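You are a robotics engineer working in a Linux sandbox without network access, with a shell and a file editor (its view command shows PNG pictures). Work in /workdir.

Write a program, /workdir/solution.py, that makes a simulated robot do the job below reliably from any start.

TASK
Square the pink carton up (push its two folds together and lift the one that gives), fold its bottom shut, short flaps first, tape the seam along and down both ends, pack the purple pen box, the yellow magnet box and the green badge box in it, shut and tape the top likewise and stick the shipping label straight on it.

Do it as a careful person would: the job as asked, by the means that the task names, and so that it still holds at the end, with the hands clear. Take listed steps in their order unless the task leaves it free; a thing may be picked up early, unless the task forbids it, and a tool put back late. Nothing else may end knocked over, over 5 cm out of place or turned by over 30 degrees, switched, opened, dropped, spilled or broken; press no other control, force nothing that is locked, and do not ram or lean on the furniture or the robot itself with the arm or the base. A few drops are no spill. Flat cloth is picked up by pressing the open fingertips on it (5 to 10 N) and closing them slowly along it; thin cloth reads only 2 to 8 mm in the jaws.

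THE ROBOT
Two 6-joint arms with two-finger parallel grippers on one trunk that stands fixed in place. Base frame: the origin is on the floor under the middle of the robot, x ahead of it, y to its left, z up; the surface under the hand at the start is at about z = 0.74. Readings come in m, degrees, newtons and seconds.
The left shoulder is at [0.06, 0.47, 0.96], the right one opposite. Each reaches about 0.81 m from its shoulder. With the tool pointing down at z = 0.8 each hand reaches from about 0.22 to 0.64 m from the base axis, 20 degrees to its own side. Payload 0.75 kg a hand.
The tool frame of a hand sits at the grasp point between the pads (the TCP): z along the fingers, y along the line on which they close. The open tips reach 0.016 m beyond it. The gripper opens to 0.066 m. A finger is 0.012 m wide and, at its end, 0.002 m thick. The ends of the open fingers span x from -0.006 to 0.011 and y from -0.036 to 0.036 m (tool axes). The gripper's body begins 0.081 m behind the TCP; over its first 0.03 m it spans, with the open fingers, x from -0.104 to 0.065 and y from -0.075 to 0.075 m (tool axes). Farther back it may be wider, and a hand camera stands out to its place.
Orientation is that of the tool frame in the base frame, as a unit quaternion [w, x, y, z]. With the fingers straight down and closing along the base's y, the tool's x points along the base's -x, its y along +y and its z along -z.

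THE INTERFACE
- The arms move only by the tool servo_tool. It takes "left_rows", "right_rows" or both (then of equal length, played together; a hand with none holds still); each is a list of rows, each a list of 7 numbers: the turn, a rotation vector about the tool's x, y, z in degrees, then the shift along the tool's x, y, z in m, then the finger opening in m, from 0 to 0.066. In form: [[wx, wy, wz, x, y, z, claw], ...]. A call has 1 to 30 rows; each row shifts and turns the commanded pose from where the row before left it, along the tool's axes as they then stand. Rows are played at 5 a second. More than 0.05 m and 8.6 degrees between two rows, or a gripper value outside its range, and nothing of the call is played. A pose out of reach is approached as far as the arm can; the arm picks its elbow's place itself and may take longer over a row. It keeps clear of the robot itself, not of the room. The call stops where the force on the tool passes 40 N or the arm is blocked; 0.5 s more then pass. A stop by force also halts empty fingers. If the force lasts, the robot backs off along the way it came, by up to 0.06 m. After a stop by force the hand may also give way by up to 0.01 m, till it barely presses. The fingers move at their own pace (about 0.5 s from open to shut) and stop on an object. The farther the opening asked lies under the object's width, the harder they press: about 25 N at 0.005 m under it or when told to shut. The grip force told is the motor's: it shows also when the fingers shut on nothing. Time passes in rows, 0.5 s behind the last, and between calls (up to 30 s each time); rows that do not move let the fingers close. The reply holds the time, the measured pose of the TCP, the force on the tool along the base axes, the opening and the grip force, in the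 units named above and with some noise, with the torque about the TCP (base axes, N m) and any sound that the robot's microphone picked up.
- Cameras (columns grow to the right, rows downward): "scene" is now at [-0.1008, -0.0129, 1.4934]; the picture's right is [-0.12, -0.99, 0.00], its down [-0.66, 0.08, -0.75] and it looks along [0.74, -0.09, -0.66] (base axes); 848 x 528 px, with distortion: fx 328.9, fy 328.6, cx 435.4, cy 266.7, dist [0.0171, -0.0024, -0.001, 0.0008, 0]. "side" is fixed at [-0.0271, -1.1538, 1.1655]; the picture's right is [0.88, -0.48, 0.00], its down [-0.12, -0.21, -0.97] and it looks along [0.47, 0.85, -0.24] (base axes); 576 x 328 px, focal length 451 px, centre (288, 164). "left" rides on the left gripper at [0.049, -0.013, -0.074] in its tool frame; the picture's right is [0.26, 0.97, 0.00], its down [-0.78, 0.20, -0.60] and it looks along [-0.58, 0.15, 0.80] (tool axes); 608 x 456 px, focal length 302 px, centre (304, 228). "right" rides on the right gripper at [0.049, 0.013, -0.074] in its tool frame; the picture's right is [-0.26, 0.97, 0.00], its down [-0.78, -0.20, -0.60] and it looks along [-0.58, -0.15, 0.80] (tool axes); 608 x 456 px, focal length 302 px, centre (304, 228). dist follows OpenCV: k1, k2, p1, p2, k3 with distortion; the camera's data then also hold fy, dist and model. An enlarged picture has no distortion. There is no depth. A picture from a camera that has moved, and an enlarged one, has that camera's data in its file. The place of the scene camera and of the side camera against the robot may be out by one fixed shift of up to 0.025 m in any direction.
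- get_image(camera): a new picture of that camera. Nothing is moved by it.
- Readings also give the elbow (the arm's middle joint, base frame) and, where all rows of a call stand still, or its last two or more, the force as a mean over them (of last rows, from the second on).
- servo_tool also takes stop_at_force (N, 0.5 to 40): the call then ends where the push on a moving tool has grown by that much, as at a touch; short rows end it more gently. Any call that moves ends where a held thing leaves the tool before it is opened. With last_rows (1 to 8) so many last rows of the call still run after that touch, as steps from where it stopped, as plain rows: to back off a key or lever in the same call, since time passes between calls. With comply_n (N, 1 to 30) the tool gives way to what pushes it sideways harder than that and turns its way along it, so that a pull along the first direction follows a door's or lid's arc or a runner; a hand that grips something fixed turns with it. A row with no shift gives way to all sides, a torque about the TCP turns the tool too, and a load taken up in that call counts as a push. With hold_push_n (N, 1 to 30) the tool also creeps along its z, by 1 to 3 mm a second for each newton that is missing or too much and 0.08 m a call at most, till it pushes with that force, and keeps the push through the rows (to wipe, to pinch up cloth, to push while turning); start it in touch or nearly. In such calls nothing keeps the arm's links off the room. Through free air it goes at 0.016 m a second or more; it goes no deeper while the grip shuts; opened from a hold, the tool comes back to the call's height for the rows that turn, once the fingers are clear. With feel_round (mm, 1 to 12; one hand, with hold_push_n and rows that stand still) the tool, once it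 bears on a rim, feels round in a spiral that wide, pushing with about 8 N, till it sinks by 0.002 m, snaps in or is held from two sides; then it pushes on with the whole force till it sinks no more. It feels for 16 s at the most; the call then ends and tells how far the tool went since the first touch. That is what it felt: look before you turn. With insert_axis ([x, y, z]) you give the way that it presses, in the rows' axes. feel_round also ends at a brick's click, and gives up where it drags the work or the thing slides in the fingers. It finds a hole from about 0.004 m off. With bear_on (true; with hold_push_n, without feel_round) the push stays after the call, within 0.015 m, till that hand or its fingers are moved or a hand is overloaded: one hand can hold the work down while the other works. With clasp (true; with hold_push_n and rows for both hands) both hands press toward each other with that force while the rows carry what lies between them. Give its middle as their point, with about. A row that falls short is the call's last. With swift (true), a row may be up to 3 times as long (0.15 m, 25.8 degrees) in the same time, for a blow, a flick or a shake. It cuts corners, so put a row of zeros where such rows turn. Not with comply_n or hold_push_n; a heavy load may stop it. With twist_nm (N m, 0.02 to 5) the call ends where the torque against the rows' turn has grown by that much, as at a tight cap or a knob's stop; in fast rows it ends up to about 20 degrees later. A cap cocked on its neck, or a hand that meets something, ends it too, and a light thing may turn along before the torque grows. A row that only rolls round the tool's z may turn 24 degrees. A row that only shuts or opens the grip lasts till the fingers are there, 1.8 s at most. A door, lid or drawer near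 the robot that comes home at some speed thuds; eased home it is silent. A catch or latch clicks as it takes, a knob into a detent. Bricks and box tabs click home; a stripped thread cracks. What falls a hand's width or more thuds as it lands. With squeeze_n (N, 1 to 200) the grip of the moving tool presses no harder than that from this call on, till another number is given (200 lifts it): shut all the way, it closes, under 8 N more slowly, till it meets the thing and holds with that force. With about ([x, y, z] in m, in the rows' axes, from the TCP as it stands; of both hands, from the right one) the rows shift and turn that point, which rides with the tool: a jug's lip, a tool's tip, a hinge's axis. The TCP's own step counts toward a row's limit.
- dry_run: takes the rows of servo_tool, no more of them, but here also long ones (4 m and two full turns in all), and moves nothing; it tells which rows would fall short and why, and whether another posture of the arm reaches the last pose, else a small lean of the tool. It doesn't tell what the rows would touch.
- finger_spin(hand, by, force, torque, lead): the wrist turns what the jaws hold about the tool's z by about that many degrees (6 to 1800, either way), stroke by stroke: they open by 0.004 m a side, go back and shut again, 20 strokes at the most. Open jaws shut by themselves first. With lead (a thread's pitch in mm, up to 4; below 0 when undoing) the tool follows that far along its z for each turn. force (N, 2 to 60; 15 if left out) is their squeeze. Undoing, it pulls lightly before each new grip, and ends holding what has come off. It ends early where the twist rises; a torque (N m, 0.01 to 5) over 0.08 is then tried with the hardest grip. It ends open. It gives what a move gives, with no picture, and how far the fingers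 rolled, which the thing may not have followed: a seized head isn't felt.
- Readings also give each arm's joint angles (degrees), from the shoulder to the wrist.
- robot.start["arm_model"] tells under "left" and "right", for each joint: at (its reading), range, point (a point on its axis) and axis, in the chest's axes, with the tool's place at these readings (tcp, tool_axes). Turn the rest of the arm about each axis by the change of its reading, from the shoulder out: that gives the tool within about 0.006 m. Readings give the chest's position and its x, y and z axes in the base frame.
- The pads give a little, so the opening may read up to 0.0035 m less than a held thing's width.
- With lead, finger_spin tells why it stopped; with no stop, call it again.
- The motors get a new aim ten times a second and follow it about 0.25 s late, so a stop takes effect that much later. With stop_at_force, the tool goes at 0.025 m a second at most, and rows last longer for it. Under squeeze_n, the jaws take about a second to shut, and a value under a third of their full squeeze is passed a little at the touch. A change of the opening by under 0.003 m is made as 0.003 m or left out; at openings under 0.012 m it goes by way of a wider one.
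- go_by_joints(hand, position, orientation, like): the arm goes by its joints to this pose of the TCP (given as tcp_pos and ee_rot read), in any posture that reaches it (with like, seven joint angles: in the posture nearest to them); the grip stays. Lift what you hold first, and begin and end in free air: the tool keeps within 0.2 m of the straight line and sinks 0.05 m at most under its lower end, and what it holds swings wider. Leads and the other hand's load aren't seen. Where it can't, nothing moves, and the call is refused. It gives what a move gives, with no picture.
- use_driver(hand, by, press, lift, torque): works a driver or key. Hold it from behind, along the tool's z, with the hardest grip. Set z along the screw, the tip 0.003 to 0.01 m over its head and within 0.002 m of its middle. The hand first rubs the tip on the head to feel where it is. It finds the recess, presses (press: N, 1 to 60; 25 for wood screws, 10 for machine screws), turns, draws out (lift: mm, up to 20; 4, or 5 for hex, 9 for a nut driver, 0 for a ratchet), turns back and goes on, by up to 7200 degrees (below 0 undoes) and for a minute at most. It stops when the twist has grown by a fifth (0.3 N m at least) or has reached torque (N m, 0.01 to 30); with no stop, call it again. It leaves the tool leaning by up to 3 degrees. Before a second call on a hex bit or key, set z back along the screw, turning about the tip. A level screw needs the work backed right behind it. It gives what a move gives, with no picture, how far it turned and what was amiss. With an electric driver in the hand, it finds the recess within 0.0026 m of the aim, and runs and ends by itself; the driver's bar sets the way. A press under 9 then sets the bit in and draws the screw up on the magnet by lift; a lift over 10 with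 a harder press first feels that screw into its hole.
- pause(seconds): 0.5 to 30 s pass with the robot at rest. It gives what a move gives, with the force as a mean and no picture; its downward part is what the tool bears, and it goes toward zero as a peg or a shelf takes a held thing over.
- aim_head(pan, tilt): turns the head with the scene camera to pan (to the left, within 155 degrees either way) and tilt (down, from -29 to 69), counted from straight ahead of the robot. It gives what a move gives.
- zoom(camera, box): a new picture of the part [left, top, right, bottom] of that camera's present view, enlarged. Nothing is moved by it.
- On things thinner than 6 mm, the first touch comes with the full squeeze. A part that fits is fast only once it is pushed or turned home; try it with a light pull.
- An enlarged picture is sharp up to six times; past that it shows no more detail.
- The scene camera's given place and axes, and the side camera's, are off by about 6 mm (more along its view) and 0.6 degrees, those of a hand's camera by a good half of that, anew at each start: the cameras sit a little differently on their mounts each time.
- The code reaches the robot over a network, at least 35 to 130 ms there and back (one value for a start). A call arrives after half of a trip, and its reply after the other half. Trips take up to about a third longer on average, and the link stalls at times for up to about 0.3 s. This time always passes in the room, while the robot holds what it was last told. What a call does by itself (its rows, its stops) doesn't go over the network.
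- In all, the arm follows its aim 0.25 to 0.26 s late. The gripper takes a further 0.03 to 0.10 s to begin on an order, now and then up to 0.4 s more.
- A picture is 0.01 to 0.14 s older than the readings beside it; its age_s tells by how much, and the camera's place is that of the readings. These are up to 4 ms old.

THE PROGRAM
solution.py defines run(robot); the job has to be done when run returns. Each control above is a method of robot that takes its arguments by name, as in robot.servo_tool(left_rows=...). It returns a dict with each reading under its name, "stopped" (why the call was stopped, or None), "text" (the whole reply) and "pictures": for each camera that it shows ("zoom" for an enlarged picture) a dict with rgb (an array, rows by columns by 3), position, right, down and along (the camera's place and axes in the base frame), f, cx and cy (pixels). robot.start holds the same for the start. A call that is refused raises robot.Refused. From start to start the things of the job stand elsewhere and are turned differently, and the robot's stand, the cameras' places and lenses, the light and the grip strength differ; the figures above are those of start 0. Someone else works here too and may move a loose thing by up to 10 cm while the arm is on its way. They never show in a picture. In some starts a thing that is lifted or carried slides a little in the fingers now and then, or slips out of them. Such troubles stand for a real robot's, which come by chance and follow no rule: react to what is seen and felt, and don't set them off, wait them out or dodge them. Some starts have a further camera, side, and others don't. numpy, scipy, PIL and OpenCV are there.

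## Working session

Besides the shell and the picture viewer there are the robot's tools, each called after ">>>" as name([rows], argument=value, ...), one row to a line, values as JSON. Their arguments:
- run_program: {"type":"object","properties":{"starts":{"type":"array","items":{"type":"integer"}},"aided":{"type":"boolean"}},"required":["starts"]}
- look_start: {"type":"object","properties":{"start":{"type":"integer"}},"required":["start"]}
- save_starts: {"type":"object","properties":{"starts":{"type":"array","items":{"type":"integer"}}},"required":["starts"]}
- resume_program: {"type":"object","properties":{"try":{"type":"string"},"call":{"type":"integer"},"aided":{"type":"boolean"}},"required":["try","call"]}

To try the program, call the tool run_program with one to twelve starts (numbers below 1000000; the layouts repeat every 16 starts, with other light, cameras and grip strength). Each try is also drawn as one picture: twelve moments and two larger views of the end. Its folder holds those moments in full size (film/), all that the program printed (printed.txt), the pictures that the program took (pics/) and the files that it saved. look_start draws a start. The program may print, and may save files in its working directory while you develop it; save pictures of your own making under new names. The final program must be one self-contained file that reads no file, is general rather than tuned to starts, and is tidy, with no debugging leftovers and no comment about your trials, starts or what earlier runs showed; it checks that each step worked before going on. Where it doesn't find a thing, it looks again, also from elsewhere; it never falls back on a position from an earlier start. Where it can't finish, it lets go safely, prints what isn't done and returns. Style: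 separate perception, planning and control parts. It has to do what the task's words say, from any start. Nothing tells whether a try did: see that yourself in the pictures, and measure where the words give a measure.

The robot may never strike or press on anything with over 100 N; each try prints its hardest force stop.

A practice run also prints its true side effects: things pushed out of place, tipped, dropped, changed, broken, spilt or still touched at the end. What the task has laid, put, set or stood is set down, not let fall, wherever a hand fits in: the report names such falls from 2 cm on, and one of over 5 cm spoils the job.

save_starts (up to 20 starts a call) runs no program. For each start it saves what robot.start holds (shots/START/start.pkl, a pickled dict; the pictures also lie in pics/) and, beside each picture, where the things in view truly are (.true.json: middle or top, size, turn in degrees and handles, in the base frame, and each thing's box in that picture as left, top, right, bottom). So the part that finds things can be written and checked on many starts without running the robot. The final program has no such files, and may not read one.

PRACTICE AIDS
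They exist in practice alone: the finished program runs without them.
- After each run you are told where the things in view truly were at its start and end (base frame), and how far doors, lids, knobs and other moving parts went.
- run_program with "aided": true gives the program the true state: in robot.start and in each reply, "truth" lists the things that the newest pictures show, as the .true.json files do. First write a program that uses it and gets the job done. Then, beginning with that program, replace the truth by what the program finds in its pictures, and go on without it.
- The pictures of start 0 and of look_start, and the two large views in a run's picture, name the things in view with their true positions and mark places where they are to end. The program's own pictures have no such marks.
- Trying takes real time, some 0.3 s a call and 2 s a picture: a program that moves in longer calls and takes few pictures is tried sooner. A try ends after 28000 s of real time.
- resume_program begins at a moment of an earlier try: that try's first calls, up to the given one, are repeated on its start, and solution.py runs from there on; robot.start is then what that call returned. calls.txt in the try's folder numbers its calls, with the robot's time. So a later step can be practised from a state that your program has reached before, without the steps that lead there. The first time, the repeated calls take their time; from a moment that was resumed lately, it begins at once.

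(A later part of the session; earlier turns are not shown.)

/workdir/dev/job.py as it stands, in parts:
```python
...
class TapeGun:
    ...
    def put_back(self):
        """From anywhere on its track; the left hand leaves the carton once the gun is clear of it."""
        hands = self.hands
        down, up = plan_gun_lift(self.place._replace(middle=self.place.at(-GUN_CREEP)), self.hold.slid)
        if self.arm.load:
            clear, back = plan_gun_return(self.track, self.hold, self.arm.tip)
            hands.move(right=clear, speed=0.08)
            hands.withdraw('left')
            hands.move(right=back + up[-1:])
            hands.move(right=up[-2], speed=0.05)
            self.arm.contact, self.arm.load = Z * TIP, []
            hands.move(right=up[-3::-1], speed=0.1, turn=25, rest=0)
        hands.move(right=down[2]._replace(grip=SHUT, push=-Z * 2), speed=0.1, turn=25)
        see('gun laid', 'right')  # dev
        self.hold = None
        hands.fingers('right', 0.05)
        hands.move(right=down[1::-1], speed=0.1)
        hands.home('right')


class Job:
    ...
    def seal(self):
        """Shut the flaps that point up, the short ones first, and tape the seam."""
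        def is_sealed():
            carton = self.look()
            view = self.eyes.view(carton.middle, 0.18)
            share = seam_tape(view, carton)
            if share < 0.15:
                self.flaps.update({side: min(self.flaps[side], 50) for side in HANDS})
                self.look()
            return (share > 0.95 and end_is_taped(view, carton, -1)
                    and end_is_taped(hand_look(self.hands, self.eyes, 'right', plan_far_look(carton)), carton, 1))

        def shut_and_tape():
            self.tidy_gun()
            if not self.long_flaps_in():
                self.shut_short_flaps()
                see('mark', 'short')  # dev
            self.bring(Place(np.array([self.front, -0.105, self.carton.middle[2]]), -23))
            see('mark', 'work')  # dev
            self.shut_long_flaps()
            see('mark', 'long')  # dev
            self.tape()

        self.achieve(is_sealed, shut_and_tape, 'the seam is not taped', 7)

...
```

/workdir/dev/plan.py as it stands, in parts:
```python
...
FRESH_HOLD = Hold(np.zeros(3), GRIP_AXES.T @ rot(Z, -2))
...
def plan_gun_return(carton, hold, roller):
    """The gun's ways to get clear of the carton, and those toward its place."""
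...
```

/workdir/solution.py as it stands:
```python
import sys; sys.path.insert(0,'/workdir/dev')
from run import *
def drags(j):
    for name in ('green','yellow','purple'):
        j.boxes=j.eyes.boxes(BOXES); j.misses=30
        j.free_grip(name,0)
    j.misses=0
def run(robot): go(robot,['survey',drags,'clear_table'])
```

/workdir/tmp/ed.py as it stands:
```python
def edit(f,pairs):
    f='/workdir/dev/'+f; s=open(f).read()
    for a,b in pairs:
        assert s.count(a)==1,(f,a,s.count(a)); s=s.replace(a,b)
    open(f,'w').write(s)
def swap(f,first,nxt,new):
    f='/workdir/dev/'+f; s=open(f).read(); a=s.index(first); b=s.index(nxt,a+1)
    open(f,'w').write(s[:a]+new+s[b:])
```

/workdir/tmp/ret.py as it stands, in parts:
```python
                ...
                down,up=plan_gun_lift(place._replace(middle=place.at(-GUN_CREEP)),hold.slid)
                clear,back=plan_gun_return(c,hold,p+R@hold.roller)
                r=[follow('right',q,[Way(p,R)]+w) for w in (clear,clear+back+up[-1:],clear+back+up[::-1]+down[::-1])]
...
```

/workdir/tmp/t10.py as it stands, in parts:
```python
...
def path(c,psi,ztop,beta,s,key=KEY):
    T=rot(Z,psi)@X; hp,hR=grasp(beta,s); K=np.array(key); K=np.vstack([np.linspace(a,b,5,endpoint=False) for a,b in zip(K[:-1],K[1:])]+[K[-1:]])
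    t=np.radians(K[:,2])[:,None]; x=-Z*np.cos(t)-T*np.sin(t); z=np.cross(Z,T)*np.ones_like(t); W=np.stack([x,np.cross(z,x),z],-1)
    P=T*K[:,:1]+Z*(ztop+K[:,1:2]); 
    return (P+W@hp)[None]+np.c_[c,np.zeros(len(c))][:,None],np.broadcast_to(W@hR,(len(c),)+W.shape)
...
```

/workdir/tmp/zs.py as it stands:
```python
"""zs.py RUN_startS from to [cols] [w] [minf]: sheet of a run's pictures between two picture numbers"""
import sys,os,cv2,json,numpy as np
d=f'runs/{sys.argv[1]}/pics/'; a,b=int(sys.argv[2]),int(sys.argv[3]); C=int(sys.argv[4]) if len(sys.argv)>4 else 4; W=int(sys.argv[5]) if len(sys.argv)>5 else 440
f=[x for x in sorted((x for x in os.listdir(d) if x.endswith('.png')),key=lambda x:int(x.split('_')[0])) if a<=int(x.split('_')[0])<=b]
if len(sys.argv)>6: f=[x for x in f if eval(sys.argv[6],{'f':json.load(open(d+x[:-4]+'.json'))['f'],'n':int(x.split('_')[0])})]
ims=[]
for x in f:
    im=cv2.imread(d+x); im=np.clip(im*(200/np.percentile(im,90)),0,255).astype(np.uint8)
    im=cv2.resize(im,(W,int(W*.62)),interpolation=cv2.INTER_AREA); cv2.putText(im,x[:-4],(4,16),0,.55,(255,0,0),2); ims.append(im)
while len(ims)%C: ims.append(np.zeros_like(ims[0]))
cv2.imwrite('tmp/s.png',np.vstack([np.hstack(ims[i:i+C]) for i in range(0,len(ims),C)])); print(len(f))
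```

```bash
cd /workdir; python3 - <<'E'
import sys; sys.path.insert(0,'tmp')
from ed import edit
edit('job.py',[("plan_gun_return(self.track, self.hold, self.arm.tip)","plan_gun_return(self.track, self.hold._replace(axes=FRESH_HOLD.axes), self.arm.tip)")])
E
sed -i 's/clear,back=plan_gun_return(c,hold,/clear,back=plan_gun_return(c,hold._replace(axes=FRESH_HOLD.axes),/' tmp/ret.py; python3 tmp/ret.py | cut -c1-70 | awk 'NR%1==0' ; python3 tmp/zs.py 144_start119 870 1100 6 300 'n not in (876,877,903,923,924,955,956,957,976,977,1001,1002,1033,1034,1059,1060,1079,1080)'
```

```text
0.88 far       0    0  28  20   2 | 28  20   2 | 28  20   2 | 28  20  
0.88 far       0 0.03  28  23   2 | 28  22   2 | 28  22   2 | 28  21  
0.88 far       0 0.06  28  25   2 | 28  25   2 | 28  24   2 | 28  22  
0.88 far    0.03    0  28  22   2 | 28  22   2 | 28  23   2 | 28  23  
0.88 far   -0.02    0  28  18   2 | 28  18   2 | 28  18   2 | 28  18  
0.88 top0      0    0  33  20   2 | 42  20   2 | 42  20   2 | 42  20  
0.88 top0      0 0.03  35  23   2 | 40  22   2 | 40  22   2 | 40  21  
0.88 top0      0 0.06  37  25   2 | 35  25   2 | 39  24   2 | 39  22  
0.88 top0   0.03    0  36  22   2 | 36  22   2 | 41  23   2 | 40  23  
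0.88 top0  -0.02    0  40  18   2 | 41  18   2 | 41  18   2 | 42  18  
0.88 top       0    0  28  20   2 | 23  20   2 | 23  20   2 | 23  20  
0.88 top       0 0.03  27  23   2 | 18  18   2 | 19  19   2 | 19  19  
0.88 top       0 0.06  27  25   2 | 28  25   2 | 16  16   2 | 16  16  
0.88 top    0.03    0  28  22   2 | 28  22   2 | 23  23   2 | 22  22  
0.88 top   -0.02    0  21  18   2 | 22  18   2 | 23  18   2 | 23  18  
0.88 near      0    0  31  20   2 | 25  20   2 | 25  20   2 | 25  20  
0.88 near      0 0.03  33  23   2 | 23  22   2 | 23  22   2 | 23  21  
0.88 near      0 0.06  35  25   2 | 33  25   2 | 18  13   2 | 18  13  
0.88 near   0.03    0  34  22   2 | 34  22   2 | 24  23   2 | 23  23  
0.88 near  -0.02    0  25  18   2 | 25  18   2 | 25  18   2 | 25  18  
0.79 far       0    0  21  20   2 | 21  20   2 | 21  20   2 | 21  20  
0.79 far       0 0.03  21  21   2 | 21  21   2 | 21  21   2 | 21  21  
0.79 far       0 0.06  21  21   2 | 21  21   2 | 21  21   2 | 21  21  
0.79 far    0.03    0  21  21   2 | 21  21   2 | 21  21   2 | 21  21  
0.79 far   -0.02    0  21  18   2 | 21  18   2 | 21  18   2 | 21  18  
0.79 top0      0    0  31  20   2 | 43  20   2 | 42  20   2 | 42  20  
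0.79 top0      0 0.03  33  23   2 | 41  22   2 | 40  22   2 | 40  21  
0.79 top0      0 0.06  35  25   2 | 33  25   2 | 40  24   2 | 40  22  
0.79 top0   0.03    0  34  22   2 | 34  22   2 | 41  23   2 | 41  23  
0.79 top0  -0.02    0  40  18   2 | 41  18   2 | 41  18   2 | 42  18  
0.79 top       0    0  31  20   2 | 34  20   2 | 36  20   2 | 37  20  
0.79 top       0 0.03  33  23   2 | 34  22   2 | 34  22   2 | 34  21  
0.79 top       0 0.06  35  25   2 | 33  25   2 | 29  24   2 | 29  22  
0.79 top    0.03    0  34  22   2 | 34  22   2 | 39  23   2 | 38  23  
0.79 top   -0.02    0  38  18   2 | 36  18   2 | 38  18   2 | 38  18  
0.79 near      0    0  28  20   2 | 39  20   2 | 39  20   2 | 39  20  
0.79 near      0 0.03  30  23   2 | 36  22   2 | 36  22   2 | 36  21  
0.79 near      0 0.06  32  25   2 | 30  25   2 | 34  24   2 | 34  22  
0.79 near   0.03    0  31  22   2 | 30  22   2 | 39  23   2 | 38  23  
0.79 near  -0.02    0  38  18   2 | 39  18   2 | 37  18   2 | 37  18  
29
```

View /workdir/tmp/s.png

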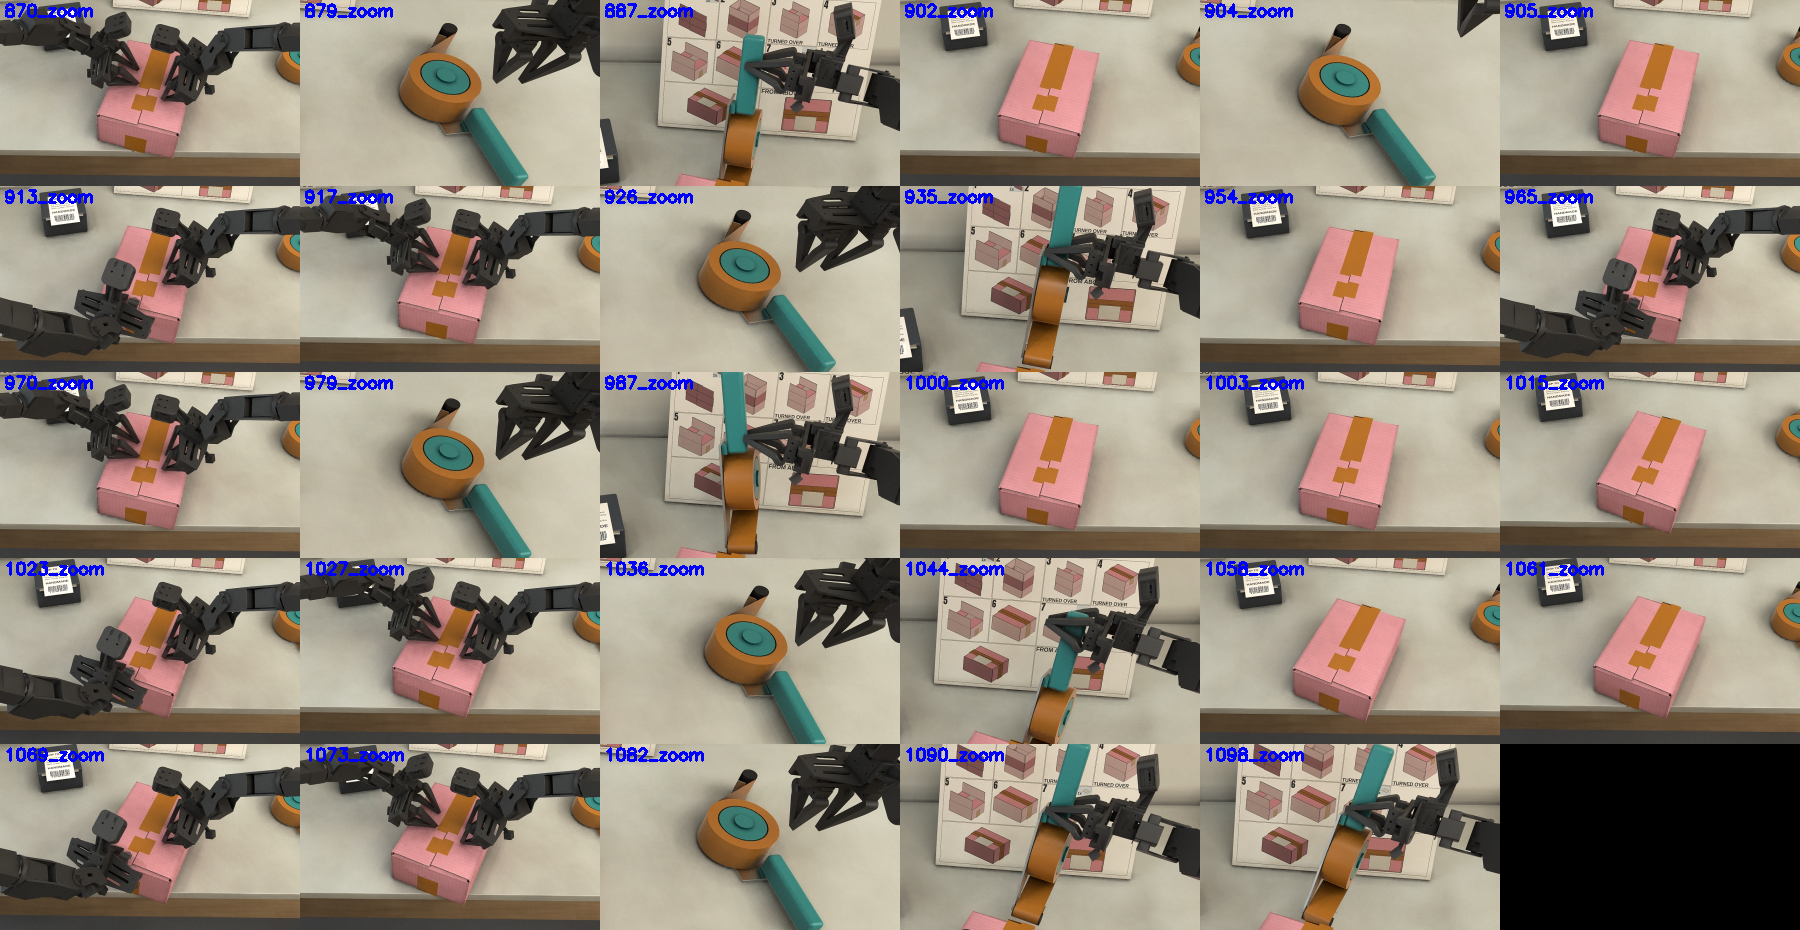

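```bash
cd /workdir; python3 - <<'E'
import sys; sys.path.insert(0,'tmp')
from ed import edit
edit('job.py',[("'the seam is not taped', 7)","'the seam is not taped', 11)")])
E
python3 tmp/labflat.py 144 109 110 111 112 113 114 115 117 118 119 120; python3 tmp/ends.py 144 109 114 119 120; cat tmp/ends.py
```

```text
109 610_zoom.png 111.1 shade near 1.03 far 1.05 left [1.06, 0.95, 0.95, 0.99, 0.97]
110 609_zoom.png 111.4 shade near 0.98 far 1.03 left [0.99, 1.01, 0.97, 1.0, 0.99]
111 598_zoom.png 114.1 shade near 1.00 far 1.02 left [1.0, 1.0, 1.0, 1.0, 1.01]
112 610_zoom.png 112.2 shade near 1.01 far 1.02 left [1.01, 1.03, 1.03, 1.0, 1.03]
113 583_zoom.png 113.4 shade near 0.99 far 1.01 left [1.02, 1.01, 1.0, 1.0, 1.01]
114 594_zoom.png 113.7 shade near 1.00 far 1.03 left [1.01, 1.01, 0.99, 0.99, 0.99]
115 617_zoom.png 113.6 shade near 1.01 far 1.02 left [1.02, 0.99, 1.0, 1.02, 1.0]
117 583_zoom.png 114.7 shade near 1.00 far 1.00 left [0.99, 1.01, 1.0, 1.01, 0.98]
118 582_zoom.png 111.3 shade near 1.02 far 1.02 left [1.0, 1.02, 0.99, 0.99, 1.0]
119 1266_zoom.png 111.0 shade near 1.02 far 1.02 left [1.01, 1.02, 0.99, 1.01, 1.0]
120 660_zoom.png 112.1 shade near 1.02 far 1.01 left [1.02, 0.99, 1.01, 1.02, 0.99]
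"""ends.py RUN S... -> tmp/s.png: per start a row: bottom seam zoom, bottom far end, top seam zoom, top far end, last label zoom"""
import sys,os,cv2,numpy as np
run=sys.argv[1]; rows=[]; W,H=380,270
for s in sys.argv[2:]:
    d=f'runs/{run}_start{s}/pics/'; f=sorted((x for x in os.listdir(d) if x.endswith('.png')),key=lambda x:int(x.split('_')[0]))
    rights=[i for i,x in enumerate(f) if x.endswith('_right.png') and int(x.split('_')[0])>100]
    pick=[]
    for i in (rights[0],rights[-1]) if len(rights)>=2 else rights: pick+=[f[i-1],f[i]]
    pick+=[f[-2]]
    ims=[]
    for x in pick:
        im=cv2.imread(d+x); im=np.clip(im*(200/np.percentile(im,90)),0,255).astype(np.uint8)
        im=cv2.resize(im,(W,H),interpolation=cv2.INTER_AREA); cv2.putText(im,f'{s} {x[:-4]}',(4,16),0,.55,(255,0,0),2); ims.append(im)
    ims+=[np.zeros((H,W,3),np.uint8)]*(5-len(ims)); rows.append(np.hstack(ims))
cv2.imwrite('tmp/s.png',np.vstack(rows))
```

View /workdir/tmp/s.png

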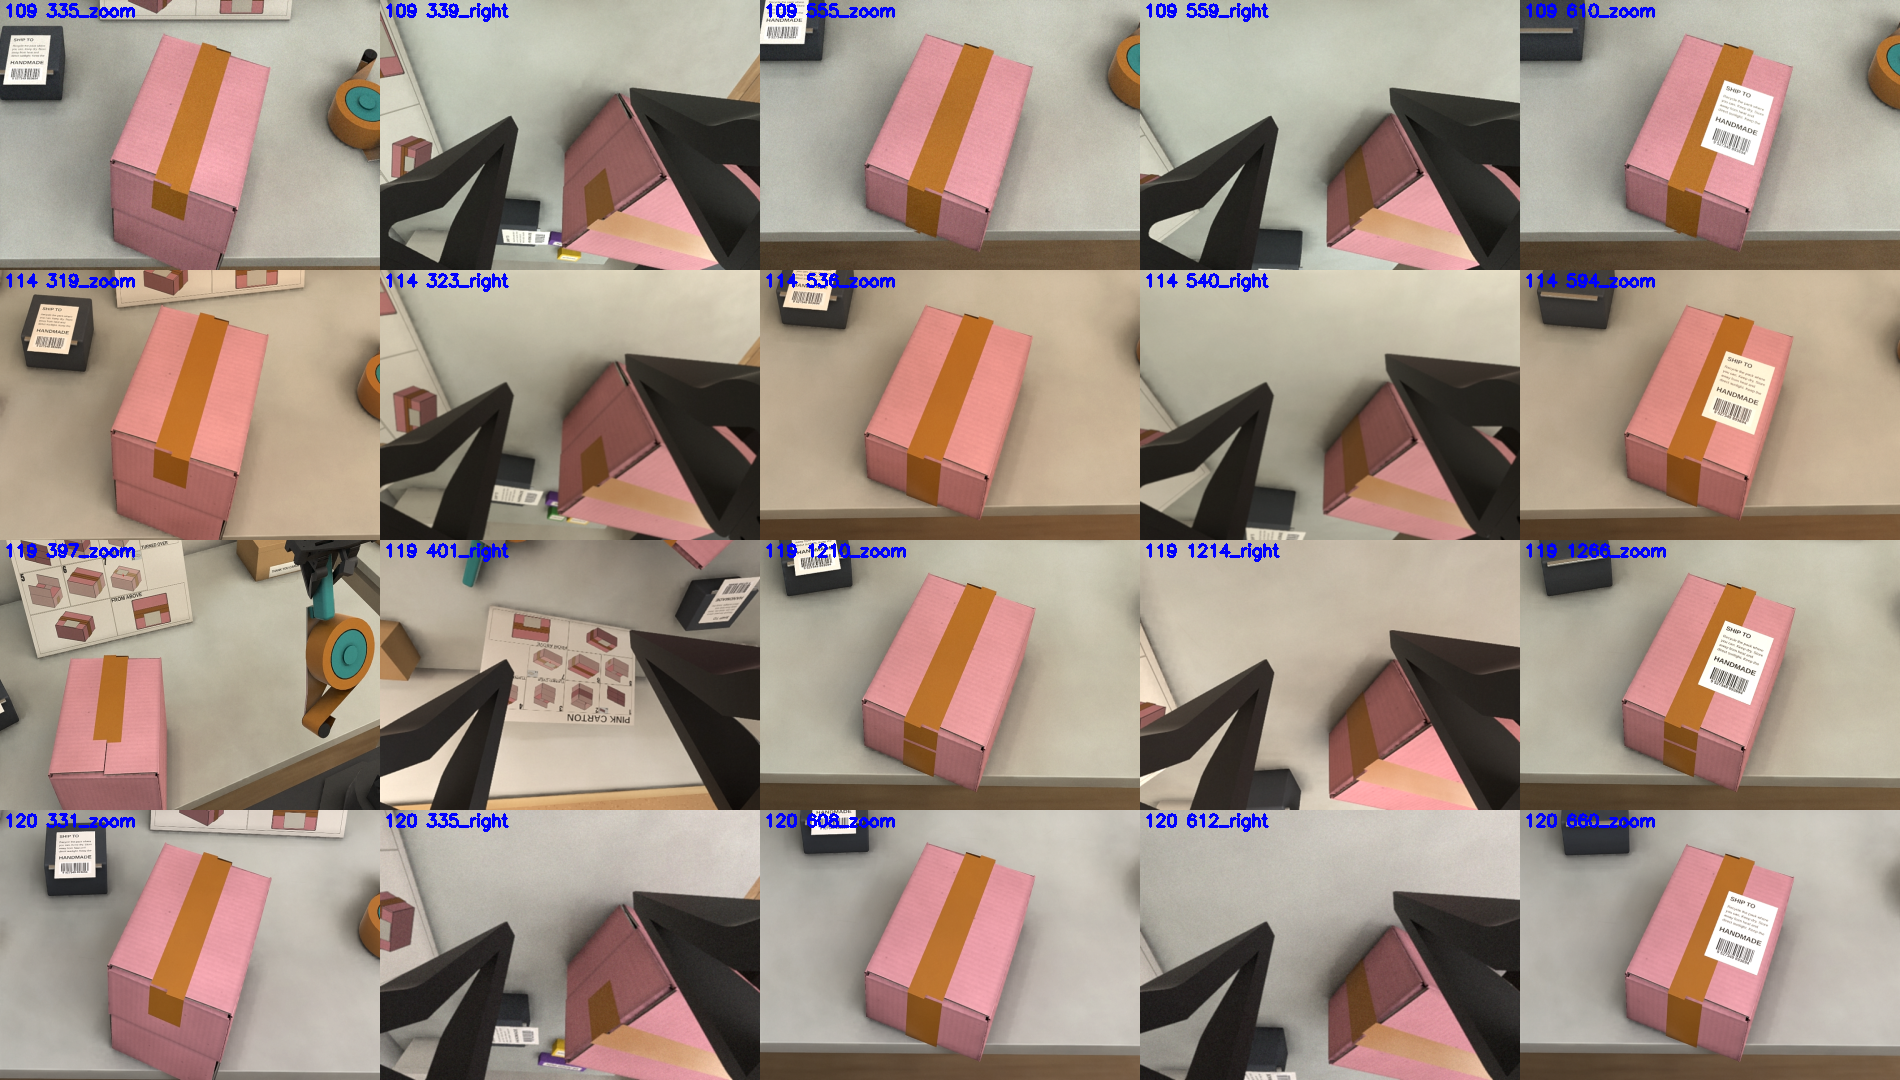

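```bash
cd /workdir; python3 dev/build.py; python3 tmp/unused.py solution.py; python3 -m pyflakes solution.py 2>/dev/null; python3 -c "import solution"; wc -l solution.py; awk 'length>150' solution.py | wc -l; grep -n "dev\b\|see(" solution.py; cp solution.py old/solution_148.py
```

```text
2124 lines
unused __getitem__
unused run
attr stored only {'__doc__'}
undefined set()
long lines 3 154
2123 solution.py
3
```

>>> run_program(starts=[121,122,123,124,125,126,127,128,129,130,131,132])

```text
start 121: the program ran to its end; ended at 983 s after 541 calls; force stops 0; side effects: none; picture: runs/148_start121/film.png
truly, at the start (base frame, m): purple pen box middle [0.525, 0.25, 0.755], turned 92.0 degrees; pink carton inside top [0.427, -0.122, 0.828], turned -101.0 degrees; yellow magnet box middle [0.37, 0.09, 0.756], turned -6.0 degrees; green badge box middle [0.396, 0.209, 0.758], turned -87.0 degrees; shipping label middle [0.618, 0.085, 0.815], turned -115.0 degrees; pink carton front bottom flap middle [0.378, -0.112, 0.742], turned to 0.0 degrees (shut 90.0, open 0.0); pink carton left bottom flap middle [0.389, -0.078, 0.749], turned to 0.0 degrees (shut 90.0, open 0.0); pink carton back bottom flap middle [0.345, -0.279, 0.752], turned to 0.0 degrees (shut 90.0, open 0.0); pink carton left wall middle [0.477, -0.096, 0.749], turned to 2.0 degrees (shut 90.0, open 0.0); pink carton back wall middle [0.438, -0.297, 0.752], turned to 178.0 degrees (shut 90.0, open 0.0); pink carton front top flap middle [0.562, -0.148, 0.742], turned to 0.0 degrees (shut 90.0, open 0.0); pink carton left top flap middle [0.565, -0.113, 0.749], turned to 0.0 degrees (shut 90.0, open 0.0); pink carton back top flap middle [0.53, -0.315, 0.752], turned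 to 0.0 degrees (shut 90.0, open 0.0); label feeder middle [0.642, 0.074, 0.777], turned -115.0 degrees; teal tape gun middle [0.494, -0.516, 0.769], turned 10.0 degrees
truly, at the end (base frame, m): pink carton middle [0.364, -0.185, 0.792], turned 156.0 degrees; purple pen box middle [0.354, -0.132, 0.762], turned 156.0 degrees; pink carton inside top [0.399, -0.105, 0.748], turned 156.0 degrees; yellow magnet box middle [0.359, -0.05, 0.763], turned -24.0 degrees; green badge box middle [0.43, -0.081, 0.764], turned -24.0 degrees; shipping label middle [0.381, -0.141, 0.845], turned -114.0 degrees; teal tape gun middle [0.486, -0.507, 0.769], turned 11.0 degrees; pink carton front top flap middle [0.382, -0.145, 0.843], turned to 90.2 degrees (shut 90.0, open 0.0); pink carton left top flap middle [0.469, -0.137, 0.834], turned to 96.6 degrees (shut 90.0, open 0.0)
truly, parts that move: pink carton front bottom flap turns from 90 (shut) to 0 (open) degrees: 0 at the start, -36.2 to 90.4 on the way, 90 at the end; pink carton left bottom flap turns from 90 (shut) to 0 (open) degrees: 0 at the start, 0 to 143.5 on the way, 89.7 at the end; pink carton back bottom flap turns from 90 (shut) to 0 (open) degrees: 0 at the start, -40.5 to 90.5 on the way, 90 at the end; pink carton left wall turns from 90 (shut) to 0 (open) degrees: 2 at the start, 2 to 135 on the way, 88.3 at the end; pink carton back wall turns from 90 (shut) to 0 (open) degrees: 178 at the start, 45 to 178 on the way, 91.7 at the end; pink carton front top flap turns from 90 (shut) to 0 (open) degrees: 0 at the start, -41.1 to 90.5 on the way, 90.2 at the end; pink carton left top flap turns from 90 (shut) to 0 (open) degrees: 0 at the start, 0 to 158.3 on the way, 96.6 at the end; pink carton back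 top flap turns from 90 (shut) to 0 (open) degrees: 0 at the start, -42.1 to 90.3 on the way, 90.2 at the end
The carton is packed, taped and labelled.

start 122: the program ran to its end; ended at 968 s after 536 calls; force stops 0; side effects: none; picture: runs/148_start122/film.png
truly, at the start (base frame, m): pink carton middle [0.475, -0.117, 0.742], turned -93.0 degrees; purple pen box middle [0.463, 0.152, 0.755], turned -2.0 degrees; pink carton inside top [0.431, -0.114, 0.828], turned -93.0 degrees; yellow magnet box middle [0.415, 0.081, 0.756], turned -1.0 degrees; green badge box middle [0.445, 0.248, 0.758], turned -98.0 degrees; shipping label middle [0.624, 0.174, 0.815], turned -111.0 degrees; pink carton front bottom flap middle [0.382, -0.112, 0.742], turned to 0.0 degrees (shut 90.0, open 0.0); pink carton left bottom flap middle [0.387, -0.077, 0.749], turned to 0.0 degrees (shut 90.0, open 0.0); pink carton back bottom flap middle [0.373, -0.282, 0.752], turned to 0.0 degrees (shut 90.0, open 0.0); pink carton left wall middle [0.477, -0.082, 0.749], turned to 2.0 degrees (shut 90.0, open 0.0); pink carton back wall middle [0.467, -0.286, 0.752], turned to 178.0 degrees (shut 90.0, open 0.0); pink carton right bottom flap middle [0.375, -0.317, 0.745], turned to -0.0 degrees (shut 90.0, open 0.0); pink carton front top flap middle [0.569, -0.121, 0.742], turned to 0.0 degrees (shut 90.0, open 0.0); pink carton left top flap middle [0.567, -0.086, 0.749], turned to 0.0 degrees (shut 90.0, open 0.0); pink carton back top flap middle [0.561, -0.291, 0.752], turned to 0.0 degrees (shut 90.0, open 0.0); label feeder middle [0.648, 0.165, 0.777], turned -111.0 degrees
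truly, at the end (base frame, m): pink carton middle [0.362, -0.189, 0.792], turned 156.0 degrees; purple pen box middle [0.348, -0.13, 0.762], turned -24.0 degrees; pink carton inside top [0.397, -0.109, 0.748], turned 156.0 degrees; yellow magnet box middle [0.357, -0.055, 0.763], turned -23.0 degrees; green badge box middle [0.427, -0.081, 0.764], turned -25.0 degrees; shipping label middle [0.379, -0.143, 0.845], turned -114.0 degrees; teal tape gun middle [0.492, -0.513, 0.769], turned 12.0 degrees; pink carton front top flap middle [0.379, -0.149, 0.843], turned to 90.2 degrees (shut 90.0, open 0.0); pink carton left top flap middle [0.466, -0.141, 0.834], turned to 96.6 degrees (shut 90.0, open 0.0)
truly, parts that move: pink carton front bottom flap turns from 90 (shut) to 0 (open) degrees: 0 at the start, -39.7 to 90.4 on the way, 90 at the end; pink carton left bottom flap turns from 90 (shut) to 0 (open) degrees: 0 at the start, 0 to 151.8 on the way, 89.7 at the end; pink carton back bottom flap turns from 90 (shut) to 0 (open) degrees: 0 at the start, -39.4 to 90.5 on the way, 90 at the end; pink carton left wall turns from 90 (shut) to 0 (open) degrees: 2 at the start, 2 to 135 on the way, 87.7 at the end; pink carton back wall turns from 90 (shut) to 0 (open) degrees: 178 at the start, 45 to 178 on the way, 92.3 at the end; pink carton right bottom flap turns from 90 (shut) to 0 (open) degrees: -0 at the start, -0 to 158.9 on the way, 89.7 at the end; pink carton front top flap turns from 90 (shut) to 0 (open) degrees: 0 at the start, -41.2 to 90.4 on the way, 90.2 at the end; pink carton left top flap turns from 90 (shut) to 0 (open) degrees: 0 at the start, 0 to 158.1 on the way, 96.6 at the end
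Setback: the fingers have missed the yellow box
The carton is packed, taped and labelled.

start 123: the program ran to its end; ended at 959 s after 539 calls; force stops 0; side effects: none; picture: runs/148_start123/film.png
truly, at the start (base frame, m): pink carton middle [0.461, -0.084, 0.742], turned -97.0 degrees; purple pen box middle [0.489, 0.245, 0.755], turned -160.0 degrees; pink carton inside top [0.417, -0.079, 0.828], turned -97.0 degrees; yellow magnet box middle [0.353, 0.112, 0.756], turned 101.0 degrees; green badge box middle [0.497, 0.152, 0.758], turned 174.0 degrees; shipping label middle [0.648, 0.115, 0.815], turned -118.0 degrees; pink carton front bottom flap middle [0.368, -0.073, 0.742], turned to 0.0 degrees (shut 90.0, open 0.0); pink carton back bottom flap middle [0.347, -0.241, 0.752], turned to 0.0 degrees (shut 90.0, open 0.0); pink carton left bottom flap middle [0.376, -0.038, 0.749], turned to 0.0 degrees (shut 90.0, open 0.0); pink carton back wall middle [0.44, -0.253, 0.752], turned to 178.0 degrees (shut 90.0, open 0.0); pink carton left wall middle [0.466, -0.05, 0.749], turned to 2.0 degrees (shut 90.0, open 0.0); pink carton front top flap middle [0.554, -0.096, 0.742], turned to 0.0 degrees (shut 90.0, open 0.0); pink carton back top flap middle [0.533, -0.265, 0.752], turned to 0.0 degrees (shut 90.0, open 0.0); pink carton left top flap middle [0.555, -0.061, 0.749], turned to 0.0 degrees (shut 90.0, open 0.0); label feeder middle [0.671, 0.103, 0.777], turned -118.0 degrees
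truly, at the end (base frame, m): pink carton middle [0.376, -0.175, 0.792], turned 161.0 degrees; purple pen box middle [0.356, -0.115, 0.762], turned 160.0 degrees; pink carton inside top [0.404, -0.093, 0.748], turned 161.0 degrees; yellow magnet box middle [0.357, -0.041, 0.763], turned 160.0 degrees; green badge box middle [0.435, -0.064, 0.764], turned 160.0 degrees; shipping label middle [0.388, -0.129, 0.845], turned -109.0 degrees; teal tape gun middle [0.489, -0.517, 0.769], turned 10.0 degrees; pink carton front top flap middle [0.39, -0.134, 0.843], turned to 90.2 degrees (shut 90.0, open 0.0)
truly, parts that move: pink carton front bottom flap turns from 90 (shut) to 0 (open) degrees: 0 at the start, -38.3 to 90.3 on the way, 90 at the end; pink carton back bottom flap turns from 90 (shut) to 0 (open) degrees: 0 at the start, -40.6 to 90.4 on the way, 90 at the end; pink carton left bottom flap turns from 90 (shut) to 0 (open) degrees: 0 at the start, 0 to 150.6 on the way, 89.7 at the end; pink carton back wall turns from 90 (shut) to 0 (open) degrees: 178 at the start, 45 to 178 on the way, 92.2 at the end; pink carton left wall turns from 90 (shut) to 0 (open) degrees: 2 at the start, 2 to 135 on the way, 87.8 at the end; pink carton front top flap turns from 90 (shut) to 0 (open) degrees: 0 at the start, -44.7 to 90.4 on the way, 90.2 at the end; pink carton back top flap turns from 90 (shut) to 0 (open) degrees: 0 at the start, -45.2 to 90.3 on the way, 90.2 at the end; pink carton left top flap turns from 90 (shut) to 0 (open) degrees: 0 at the start, -0.1 to 157.9 on the way, 96.4 at the end
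The carton is packed, taped and labelled.

start 124: the program ran to its end; ended at 994 s after 548 calls; force stops 0; side effects: none; picture: runs/148_start124/film.png
truly, at the start (base frame, m): pink carton middle [0.475, -0.061, 0.742], turned -91.0 degrees; purple pen box middle [0.539, 0.237, 0.755], turned -154.0 degrees; pink carton inside top [0.43, -0.06, 0.828], turned -91.0 degrees; yellow magnet box middle [0.369, 0.138, 0.756], turned -79.0 degrees; green badge box middle [0.468, 0.104, 0.758], turned -173.0 degrees; shipping label middle [0.707, 0.169, 0.815], turned -59.0 degrees; pink carton front bottom flap middle [0.381, -0.059, 0.742], turned to 0.0 degrees (shut 90.0, open 0.0); pink carton left bottom flap middle [0.386, -0.024, 0.749], turned to 0.0 degrees (shut 90.0, open 0.0); pink carton back bottom flap middle [0.377, -0.229, 0.752], turned to 0.0 degrees (shut 90.0, open 0.0); pink carton left wall middle [0.476, -0.026, 0.749], turned to 2.0 degrees (shut 90.0, open 0.0); pink carton right bottom flap middle [0.38, -0.264, 0.745], turned to -0.0 degrees (shut 90.0, open 0.0); pink carton back wall middle [0.471, -0.231, 0.752], turned to 178.0 degrees (shut 90.0, open 0.0); pink carton left top flap middle [0.566, -0.028, 0.749], turned to 0.0 degrees (shut 90.0, open 0.0); pink carton front top flap middle [0.569, -0.064, 0.742], turned to 0.0 degrees (shut 90.0, open 0.0); pink carton back top flap middle [0.564, -0.234, 0.752], turned to 0.0 degrees (shut 90.0, open 0.0); label feeder middle [0.729, 0.182, 0.777], turned -59.0 degrees
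truly, at the end (base frame, m): pink carton middle [0.386, -0.185, 0.792], turned 155.0 degrees; purple pen box middle [0.37, -0.127, 0.762], turned 155.0 degrees; pink carton inside top [0.422, -0.106, 0.748], turned 155.0 degrees; yellow magnet box middle [0.38, -0.048, 0.763], turned -25.0 degrees; green badge box middle [0.453, -0.085, 0.764], turned 151.0 degrees; shipping label middle [0.402, -0.136, 0.845], turned -112.0 degrees; teal tape gun middle [0.537, -0.461, 0.769], turned 11.0 degrees; pink carton front top flap middle [0.404, -0.146, 0.843], turned to 90.2 degrees (shut 90.0, open 0.0); pink carton left top flap middle [0.49, -0.14, 0.834], turned to 96.4 degrees (shut 90.0, open 0.0)
truly, parts that move: pink carton front bottom flap turns from 90 (shut) to 0 (open) degrees: 0 at the start, -41.6 to 90.3 on the way, 90 at the end; pink carton left bottom flap turns from 90 (shut) to 0 (open) degrees: 0 at the start, -0.1 to 148.9 on the way, 89.7 at the end; pink carton back bottom flap turns from 90 (shut) to 0 (open) degrees: 0 at the start, -40.2 to 90.5 on the way, 90 at the end; pink carton left wall turns from 90 (shut) to 0 (open) degrees: 2 at the start, 2 to 135 on the way, 87.8 at the end; pink carton right bottom flap turns from 90 (shut) to 0 (open) degrees: -0 at the start, -0 to 158.4 on the way, 89.7 at the end; pink carton back wall turns from 90 (shut) to 0 (open) degrees: 178 at the start, 45 to 178 on the way, 92.2 at the end; pink carton left top flap turns from 90 (shut) to 0 (open) degrees: 0 at the start, 0 to 157.9 on the way, 96.4 at the end; pink carton front top flap turns from 90 (shut) to 0 (open) degrees: 0 at the start, -43.3 to 90.4 on the way, 90.2 at the end
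The carton is packed, taped and labelled.

start 125: the program ran to its end; ended at 961 s after 545 calls; force stops 0; side effects: none; picture: runs/148_start125/film.png
truly, at the start (base frame, m): pink carton middle [0.47, -0.055, 0.742], turned -90.0 degrees; purple pen box middle [0.456, 0.25, 0.755], turned 31.0 degrees; pink carton inside top [0.425, -0.055, 0.828], turned -90.0 degrees; yellow magnet box middle [0.355, 0.136, 0.756], turned 7.0 degrees; green badge box middle [0.515, 0.128, 0.758], turned -87.0 degrees; shipping label middle [0.6, 0.17, 0.815], turned -90.0 degrees; pink carton back bottom flap middle [0.376, -0.225, 0.752], turned to 0.0 degrees (shut 90.0, open 0.0); pink carton front bottom flap middle [0.376, -0.055, 0.742], turned to 0.0 degrees (shut 90.0, open 0.0); pink carton left bottom flap middle [0.38, -0.02, 0.749], turned to 0.0 degrees (shut 90.0, open 0.0); pink carton right bottom flap middle [0.38, -0.26, 0.745], turned to -0.0 degrees (shut 90.0, open 0.0); pink carton back wall middle [0.47, -0.225, 0.752], turned to 178.0 degrees (shut 90.0, open 0.0); pink carton left wall middle [0.47, -0.02, 0.749], turned to 2.0 degrees (shut 90.0, open 0.0); pink carton right wall middle [0.47, -0.26, 0.745], turned to 2.0 degrees (shut 90.0, open 0.0); pink carton back top flap middle [0.564, -0.225, 0.752], turned to 0.0 degrees (shut 90.0, open 0.0); pink carton front top flap middle [0.564, -0.055, 0.742], turned to 0.0 degrees (shut 90.0, open 0.0); pink carton left top flap middle [0.56, -0.02, 0.749], turned to 0.0 degrees (shut 90.0, open 0.0)
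truly, at the end (base frame, m): pink carton middle [0.363, -0.186, 0.792], turned 158.0 degrees; purple pen box middle [0.346, -0.127, 0.762], turned -22.0 degrees; pink carton inside top [0.396, -0.106, 0.748], turned 158.0 degrees; yellow magnet box middle [0.354, -0.048, 0.763], turned -21.0 degrees; green badge box middle [0.427, -0.077, 0.764], turned -22.0 degrees; shipping label middle [0.377, -0.14, 0.845], turned -112.0 degrees; teal tape gun middle [0.491, -0.457, 0.769], turned 15.0 degrees; pink carton front top flap middle [0.379, -0.146, 0.843], turned to 90.3 degrees (shut 90.0, open 0.0); pink carton left top flap middle [0.465, -0.136, 0.834], turned to 96.7 degrees (shut 90.0, open 0.0)
truly, parts that move: pink carton back bottom flap turns from 90 (shut) to 0 (open) degrees: 0 at the start, -39.7 to 90.4 on the way, 90 at the end; pink carton front bottom flap turns from 90 (shut) to 0 (open) degrees: 0 at the start, -37.4 to 90.3 on the way, 90 at the end; pink carton left bottom flap turns from 90 (shut) to 0 (open) degrees: 0 at the start, 0 to 150.5 on the way, 89.7 at the end; pink carton right bottom flap turns from 90 (shut) to 0 (open) degrees: -0 at the start, -0 to 158.9 on the way, 89.7 at the end; pink carton back wall turns from 90 (shut) to 0 (open) degrees: 178 at the start, 45 to 178 on the way, 92.3 at the end; pink carton left wall turns from 90 (shut) to 0 (open) degrees: 2 at the start, 2 to 135 on the way, 87.7 at the end; pink carton right wall turns from 90 (shut) to 0 (open) degrees: 2 at the start, 2 to 135 on the way, 87.7 at the end; pink carton back top flap turns from 90 (shut) to 0 (open) degrees: 0 at the start, -46.7 to 90.3 on the way, 90.2 at the end
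The carton is packed, taped and labelled.

start 126: the program ran to its end; ended at 1090 s after 587 calls; force stops 0; side effects: none; picture: runs/148_start126/film.png
truly, at the start (base frame, m): pink carton middle [0.505, -0.141, 0.742], turned -89.0 degrees; purple pen box middle [0.379, 0.194, 0.755], turned -136.0 degrees; pink carton inside top [0.46, -0.142, 0.828], turned -89.0 degrees; yellow magnet box middle [0.391, 0.042, 0.756], turned -74.0 degrees; green badge box middle [0.498, 0.21, 0.758], turned -166.0 degrees; shipping label middle [0.623, 0.123, 0.815], turned -118.0 degrees; pink carton left bottom flap middle [0.415, -0.107, 0.749], turned to 0.0 degrees (shut 90.0, open 0.0); pink carton front bottom flap middle [0.411, -0.142, 0.742], turned to 0.0 degrees (shut 90.0, open 0.0); pink carton left wall middle [0.504, -0.106, 0.749], turned to 2.0 degrees (shut 90.0, open 0.0); pink carton back bottom flap middle [0.413, -0.312, 0.752], turned to 0.0 degrees (shut 90.0, open 0.0); pink carton right bottom flap middle [0.417, -0.347, 0.745], turned to -0.0 degrees (shut 90.0, open 0.0); pink carton back wall middle [0.507, -0.311, 0.752], turned to 178.0 degrees (shut 90.0, open 0.0); pink carton left top flap middle [0.594, -0.105, 0.749], turned to 0.0 degrees (shut 90.0, open 0.0); label feeder middle [0.646, 0.111, 0.777], turned -118.0 degrees; pink carton front top flap middle [0.599, -0.14, 0.742], turned to 0.0 degrees (shut 90.0, open 0.0); pink carton back top flap middle [0.6, -0.31, 0.752], turned to 0.0 degrees (shut 90.0, open 0.0)
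truly, at the end (base frame, m): pink carton middle [0.374, -0.172, 0.792], turned 161.0 degrees; purple pen box middle [0.353, -0.113, 0.762], turned 162.0 degrees; pink carton inside top [0.402, -0.09, 0.748], turned 161.0 degrees; yellow magnet box middle [0.357, -0.037, 0.763], turned -20.0 degrees; green badge box middle [0.431, -0.061, 0.764], turned 161.0 degrees; shipping label middle [0.383, -0.125, 0.845], turned -109.0 degrees; teal tape gun middle [0.495, -0.519, 0.769], turned 8.0 degrees; pink carton front top flap middle [0.388, -0.131, 0.843], turned to 90.3 degrees (shut 90.0, open 0.0)
truly, parts that move: pink carton left bottom flap turns from 90 (shut) to 0 (open) degrees: 0 at the start, 0 to 151.5 on the way, 89.7 at the end; pink carton front bottom flap turns from 90 (shut) to 0 (open) degrees: 0 at the start, -35 to 90.3 on the way, 90 at the end; pink carton left wall turns from 90 (shut) to 0 (open) degrees: 2 at the start, 2 to 135 on the way, 87.7 at the end; pink carton back bottom flap turns from 90 (shut) to 0 (open) degrees: 0 at the start, -39.7 to 90.5 on the way, 90 at the end; pink carton right bottom flap turns from 90 (shut) to 0 (open) degrees: -0 at the start, -0 to 159.2 on the way, 89.7 at the end; pink carton back wall turns from 90 (shut) to 0 (open) degrees: 178 at the start, 45 to 178 on the way, 92.3 at the end; pink carton left top flap turns from 90 (shut) to 0 (open) degrees: 0 at the start, 0 to 158.4 on the way, 96.8 at the end; pink carton front top flap turns from 90 (shut) to 0 (open) degrees: 0 at the start, -43.7 to 90.4 on the way, 90.3 at the end
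Setback: the tape gun has slid in the fingers
The carton is packed, taped and labelled.

start 127: the program ran to its end; ended at 973 s after 544 calls; force stops 0; side effects: none; picture: runs/148_start127/film.png
truly, at the start (base frame, m): pink carton middle [0.47, -0.105, 0.742], turned -90.0 degrees; purple pen box middle [0.453, 0.189, 0.755], turned 16.0 degrees; pink carton inside top [0.425, -0.105, 0.828], turned -90.0 degrees; yellow magnet box middle [0.379, 0.06, 0.756], turned 91.0 degrees; green badge box middle [0.477, 0.059, 0.758], turned 7.0 degrees; shipping label middle [0.6, 0.12, 0.815], turned -90.0 degrees; pink carton left bottom flap middle [0.38, -0.07, 0.749], turned to 0.0 degrees (shut 90.0, open 0.0); pink carton front bottom flap middle [0.376, -0.105, 0.742], turned to 0.0 degrees (shut 90.0, open 0.0); pink carton back bottom flap middle [0.376, -0.275, 0.752], turned to 0.0 degrees (shut 90.0, open 0.0); pink carton left wall middle [0.47, -0.07, 0.749], turned to 2.0 degrees (shut 90.0, open 0.0); pink carton back wall middle [0.47, -0.275, 0.752], turned to 178.0 degrees (shut 90.0, open 0.0); pink carton left top flap middle [0.56, -0.07, 0.749], turned to 0.0 degrees (shut 90.0, open 0.0); pink carton front top flap middle [0.564, -0.105, 0.742], turned to 0.0 degrees (shut 90.0, open 0.0); label feeder middle [0.626, 0.12, 0.777], turned -90.0 degrees; pink carton back top flap middle [0.564, -0.275, 0.752], turned to 0.0 degrees (shut 90.0, open 0.0)
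truly, at the end (base frame, m): pink carton middle [0.357, -0.187, 0.792], turned 156.0 degrees; purple pen box middle [0.34, -0.131, 0.762], turned -24.0 degrees; pink carton inside top [0.392, -0.107, 0.748], turned 156.0 degrees; yellow magnet box middle [0.351, -0.051, 0.763], turned 157.0 degrees; green badge box middle [0.425, -0.082, 0.764], turned -25.0 degrees; shipping label middle [0.372, -0.14, 0.845], turned -113.0 degrees; teal tape gun middle [0.49, -0.511, 0.769], turned 11.0 degrees; pink carton front top flap middle [0.375, -0.147, 0.843], turned to 90.2 degrees (shut 90.0, open 0.0); pink carton left top flap middle [0.461, -0.14, 0.834], turned to 96.4 degrees (shut 90.0, open 0.0)
truly, parts that move: pink carton left bottom flap turns from 90 (shut) to 0 (open) degrees: 0 at the start, 0 to 147.7 on the way, 89.7 at the end; pink carton front bottom flap turns from 90 (shut) to 0 (open) degrees: 0 at the start, -37.9 to 90.3 on the way, 90 at the end; pink carton back bottom flap turns from 90 (shut) to 0 (open) degrees: 0 at the start, -39.3 to 90.4 on the way, 90 at the end; pink carton left wall turns from 90 (shut) to 0 (open) degrees: 2 at the start, 2 to 135 on the way, 87.9 at the end; pink carton back wall turns from 90 (shut) to 0 (open) degrees: 178 at the start, 45 to 178 on the way, 92.1 at the end; pink carton left top flap turns from 90 (shut) to 0 (open) degrees: 0 at the start, 0 to 157.8 on the way, 96.4 at the end; pink carton front top flap turns from 90 (shut) to 0 (open) degrees: 0 at the start, -42.6 to 90.4 on the way, 90.2 at the end; pink carton back top flap turns from 90 (shut) to 0 (open) degrees: 0 at the start, -40.9 to 90.3 on the way, 90.2 at the end
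The carton is packed, taped and labelled.

start 128: the program ran to its end; ended at 950 s after 550 calls; force stops 0; side effects: none; picture: runs/148_start128/film.png
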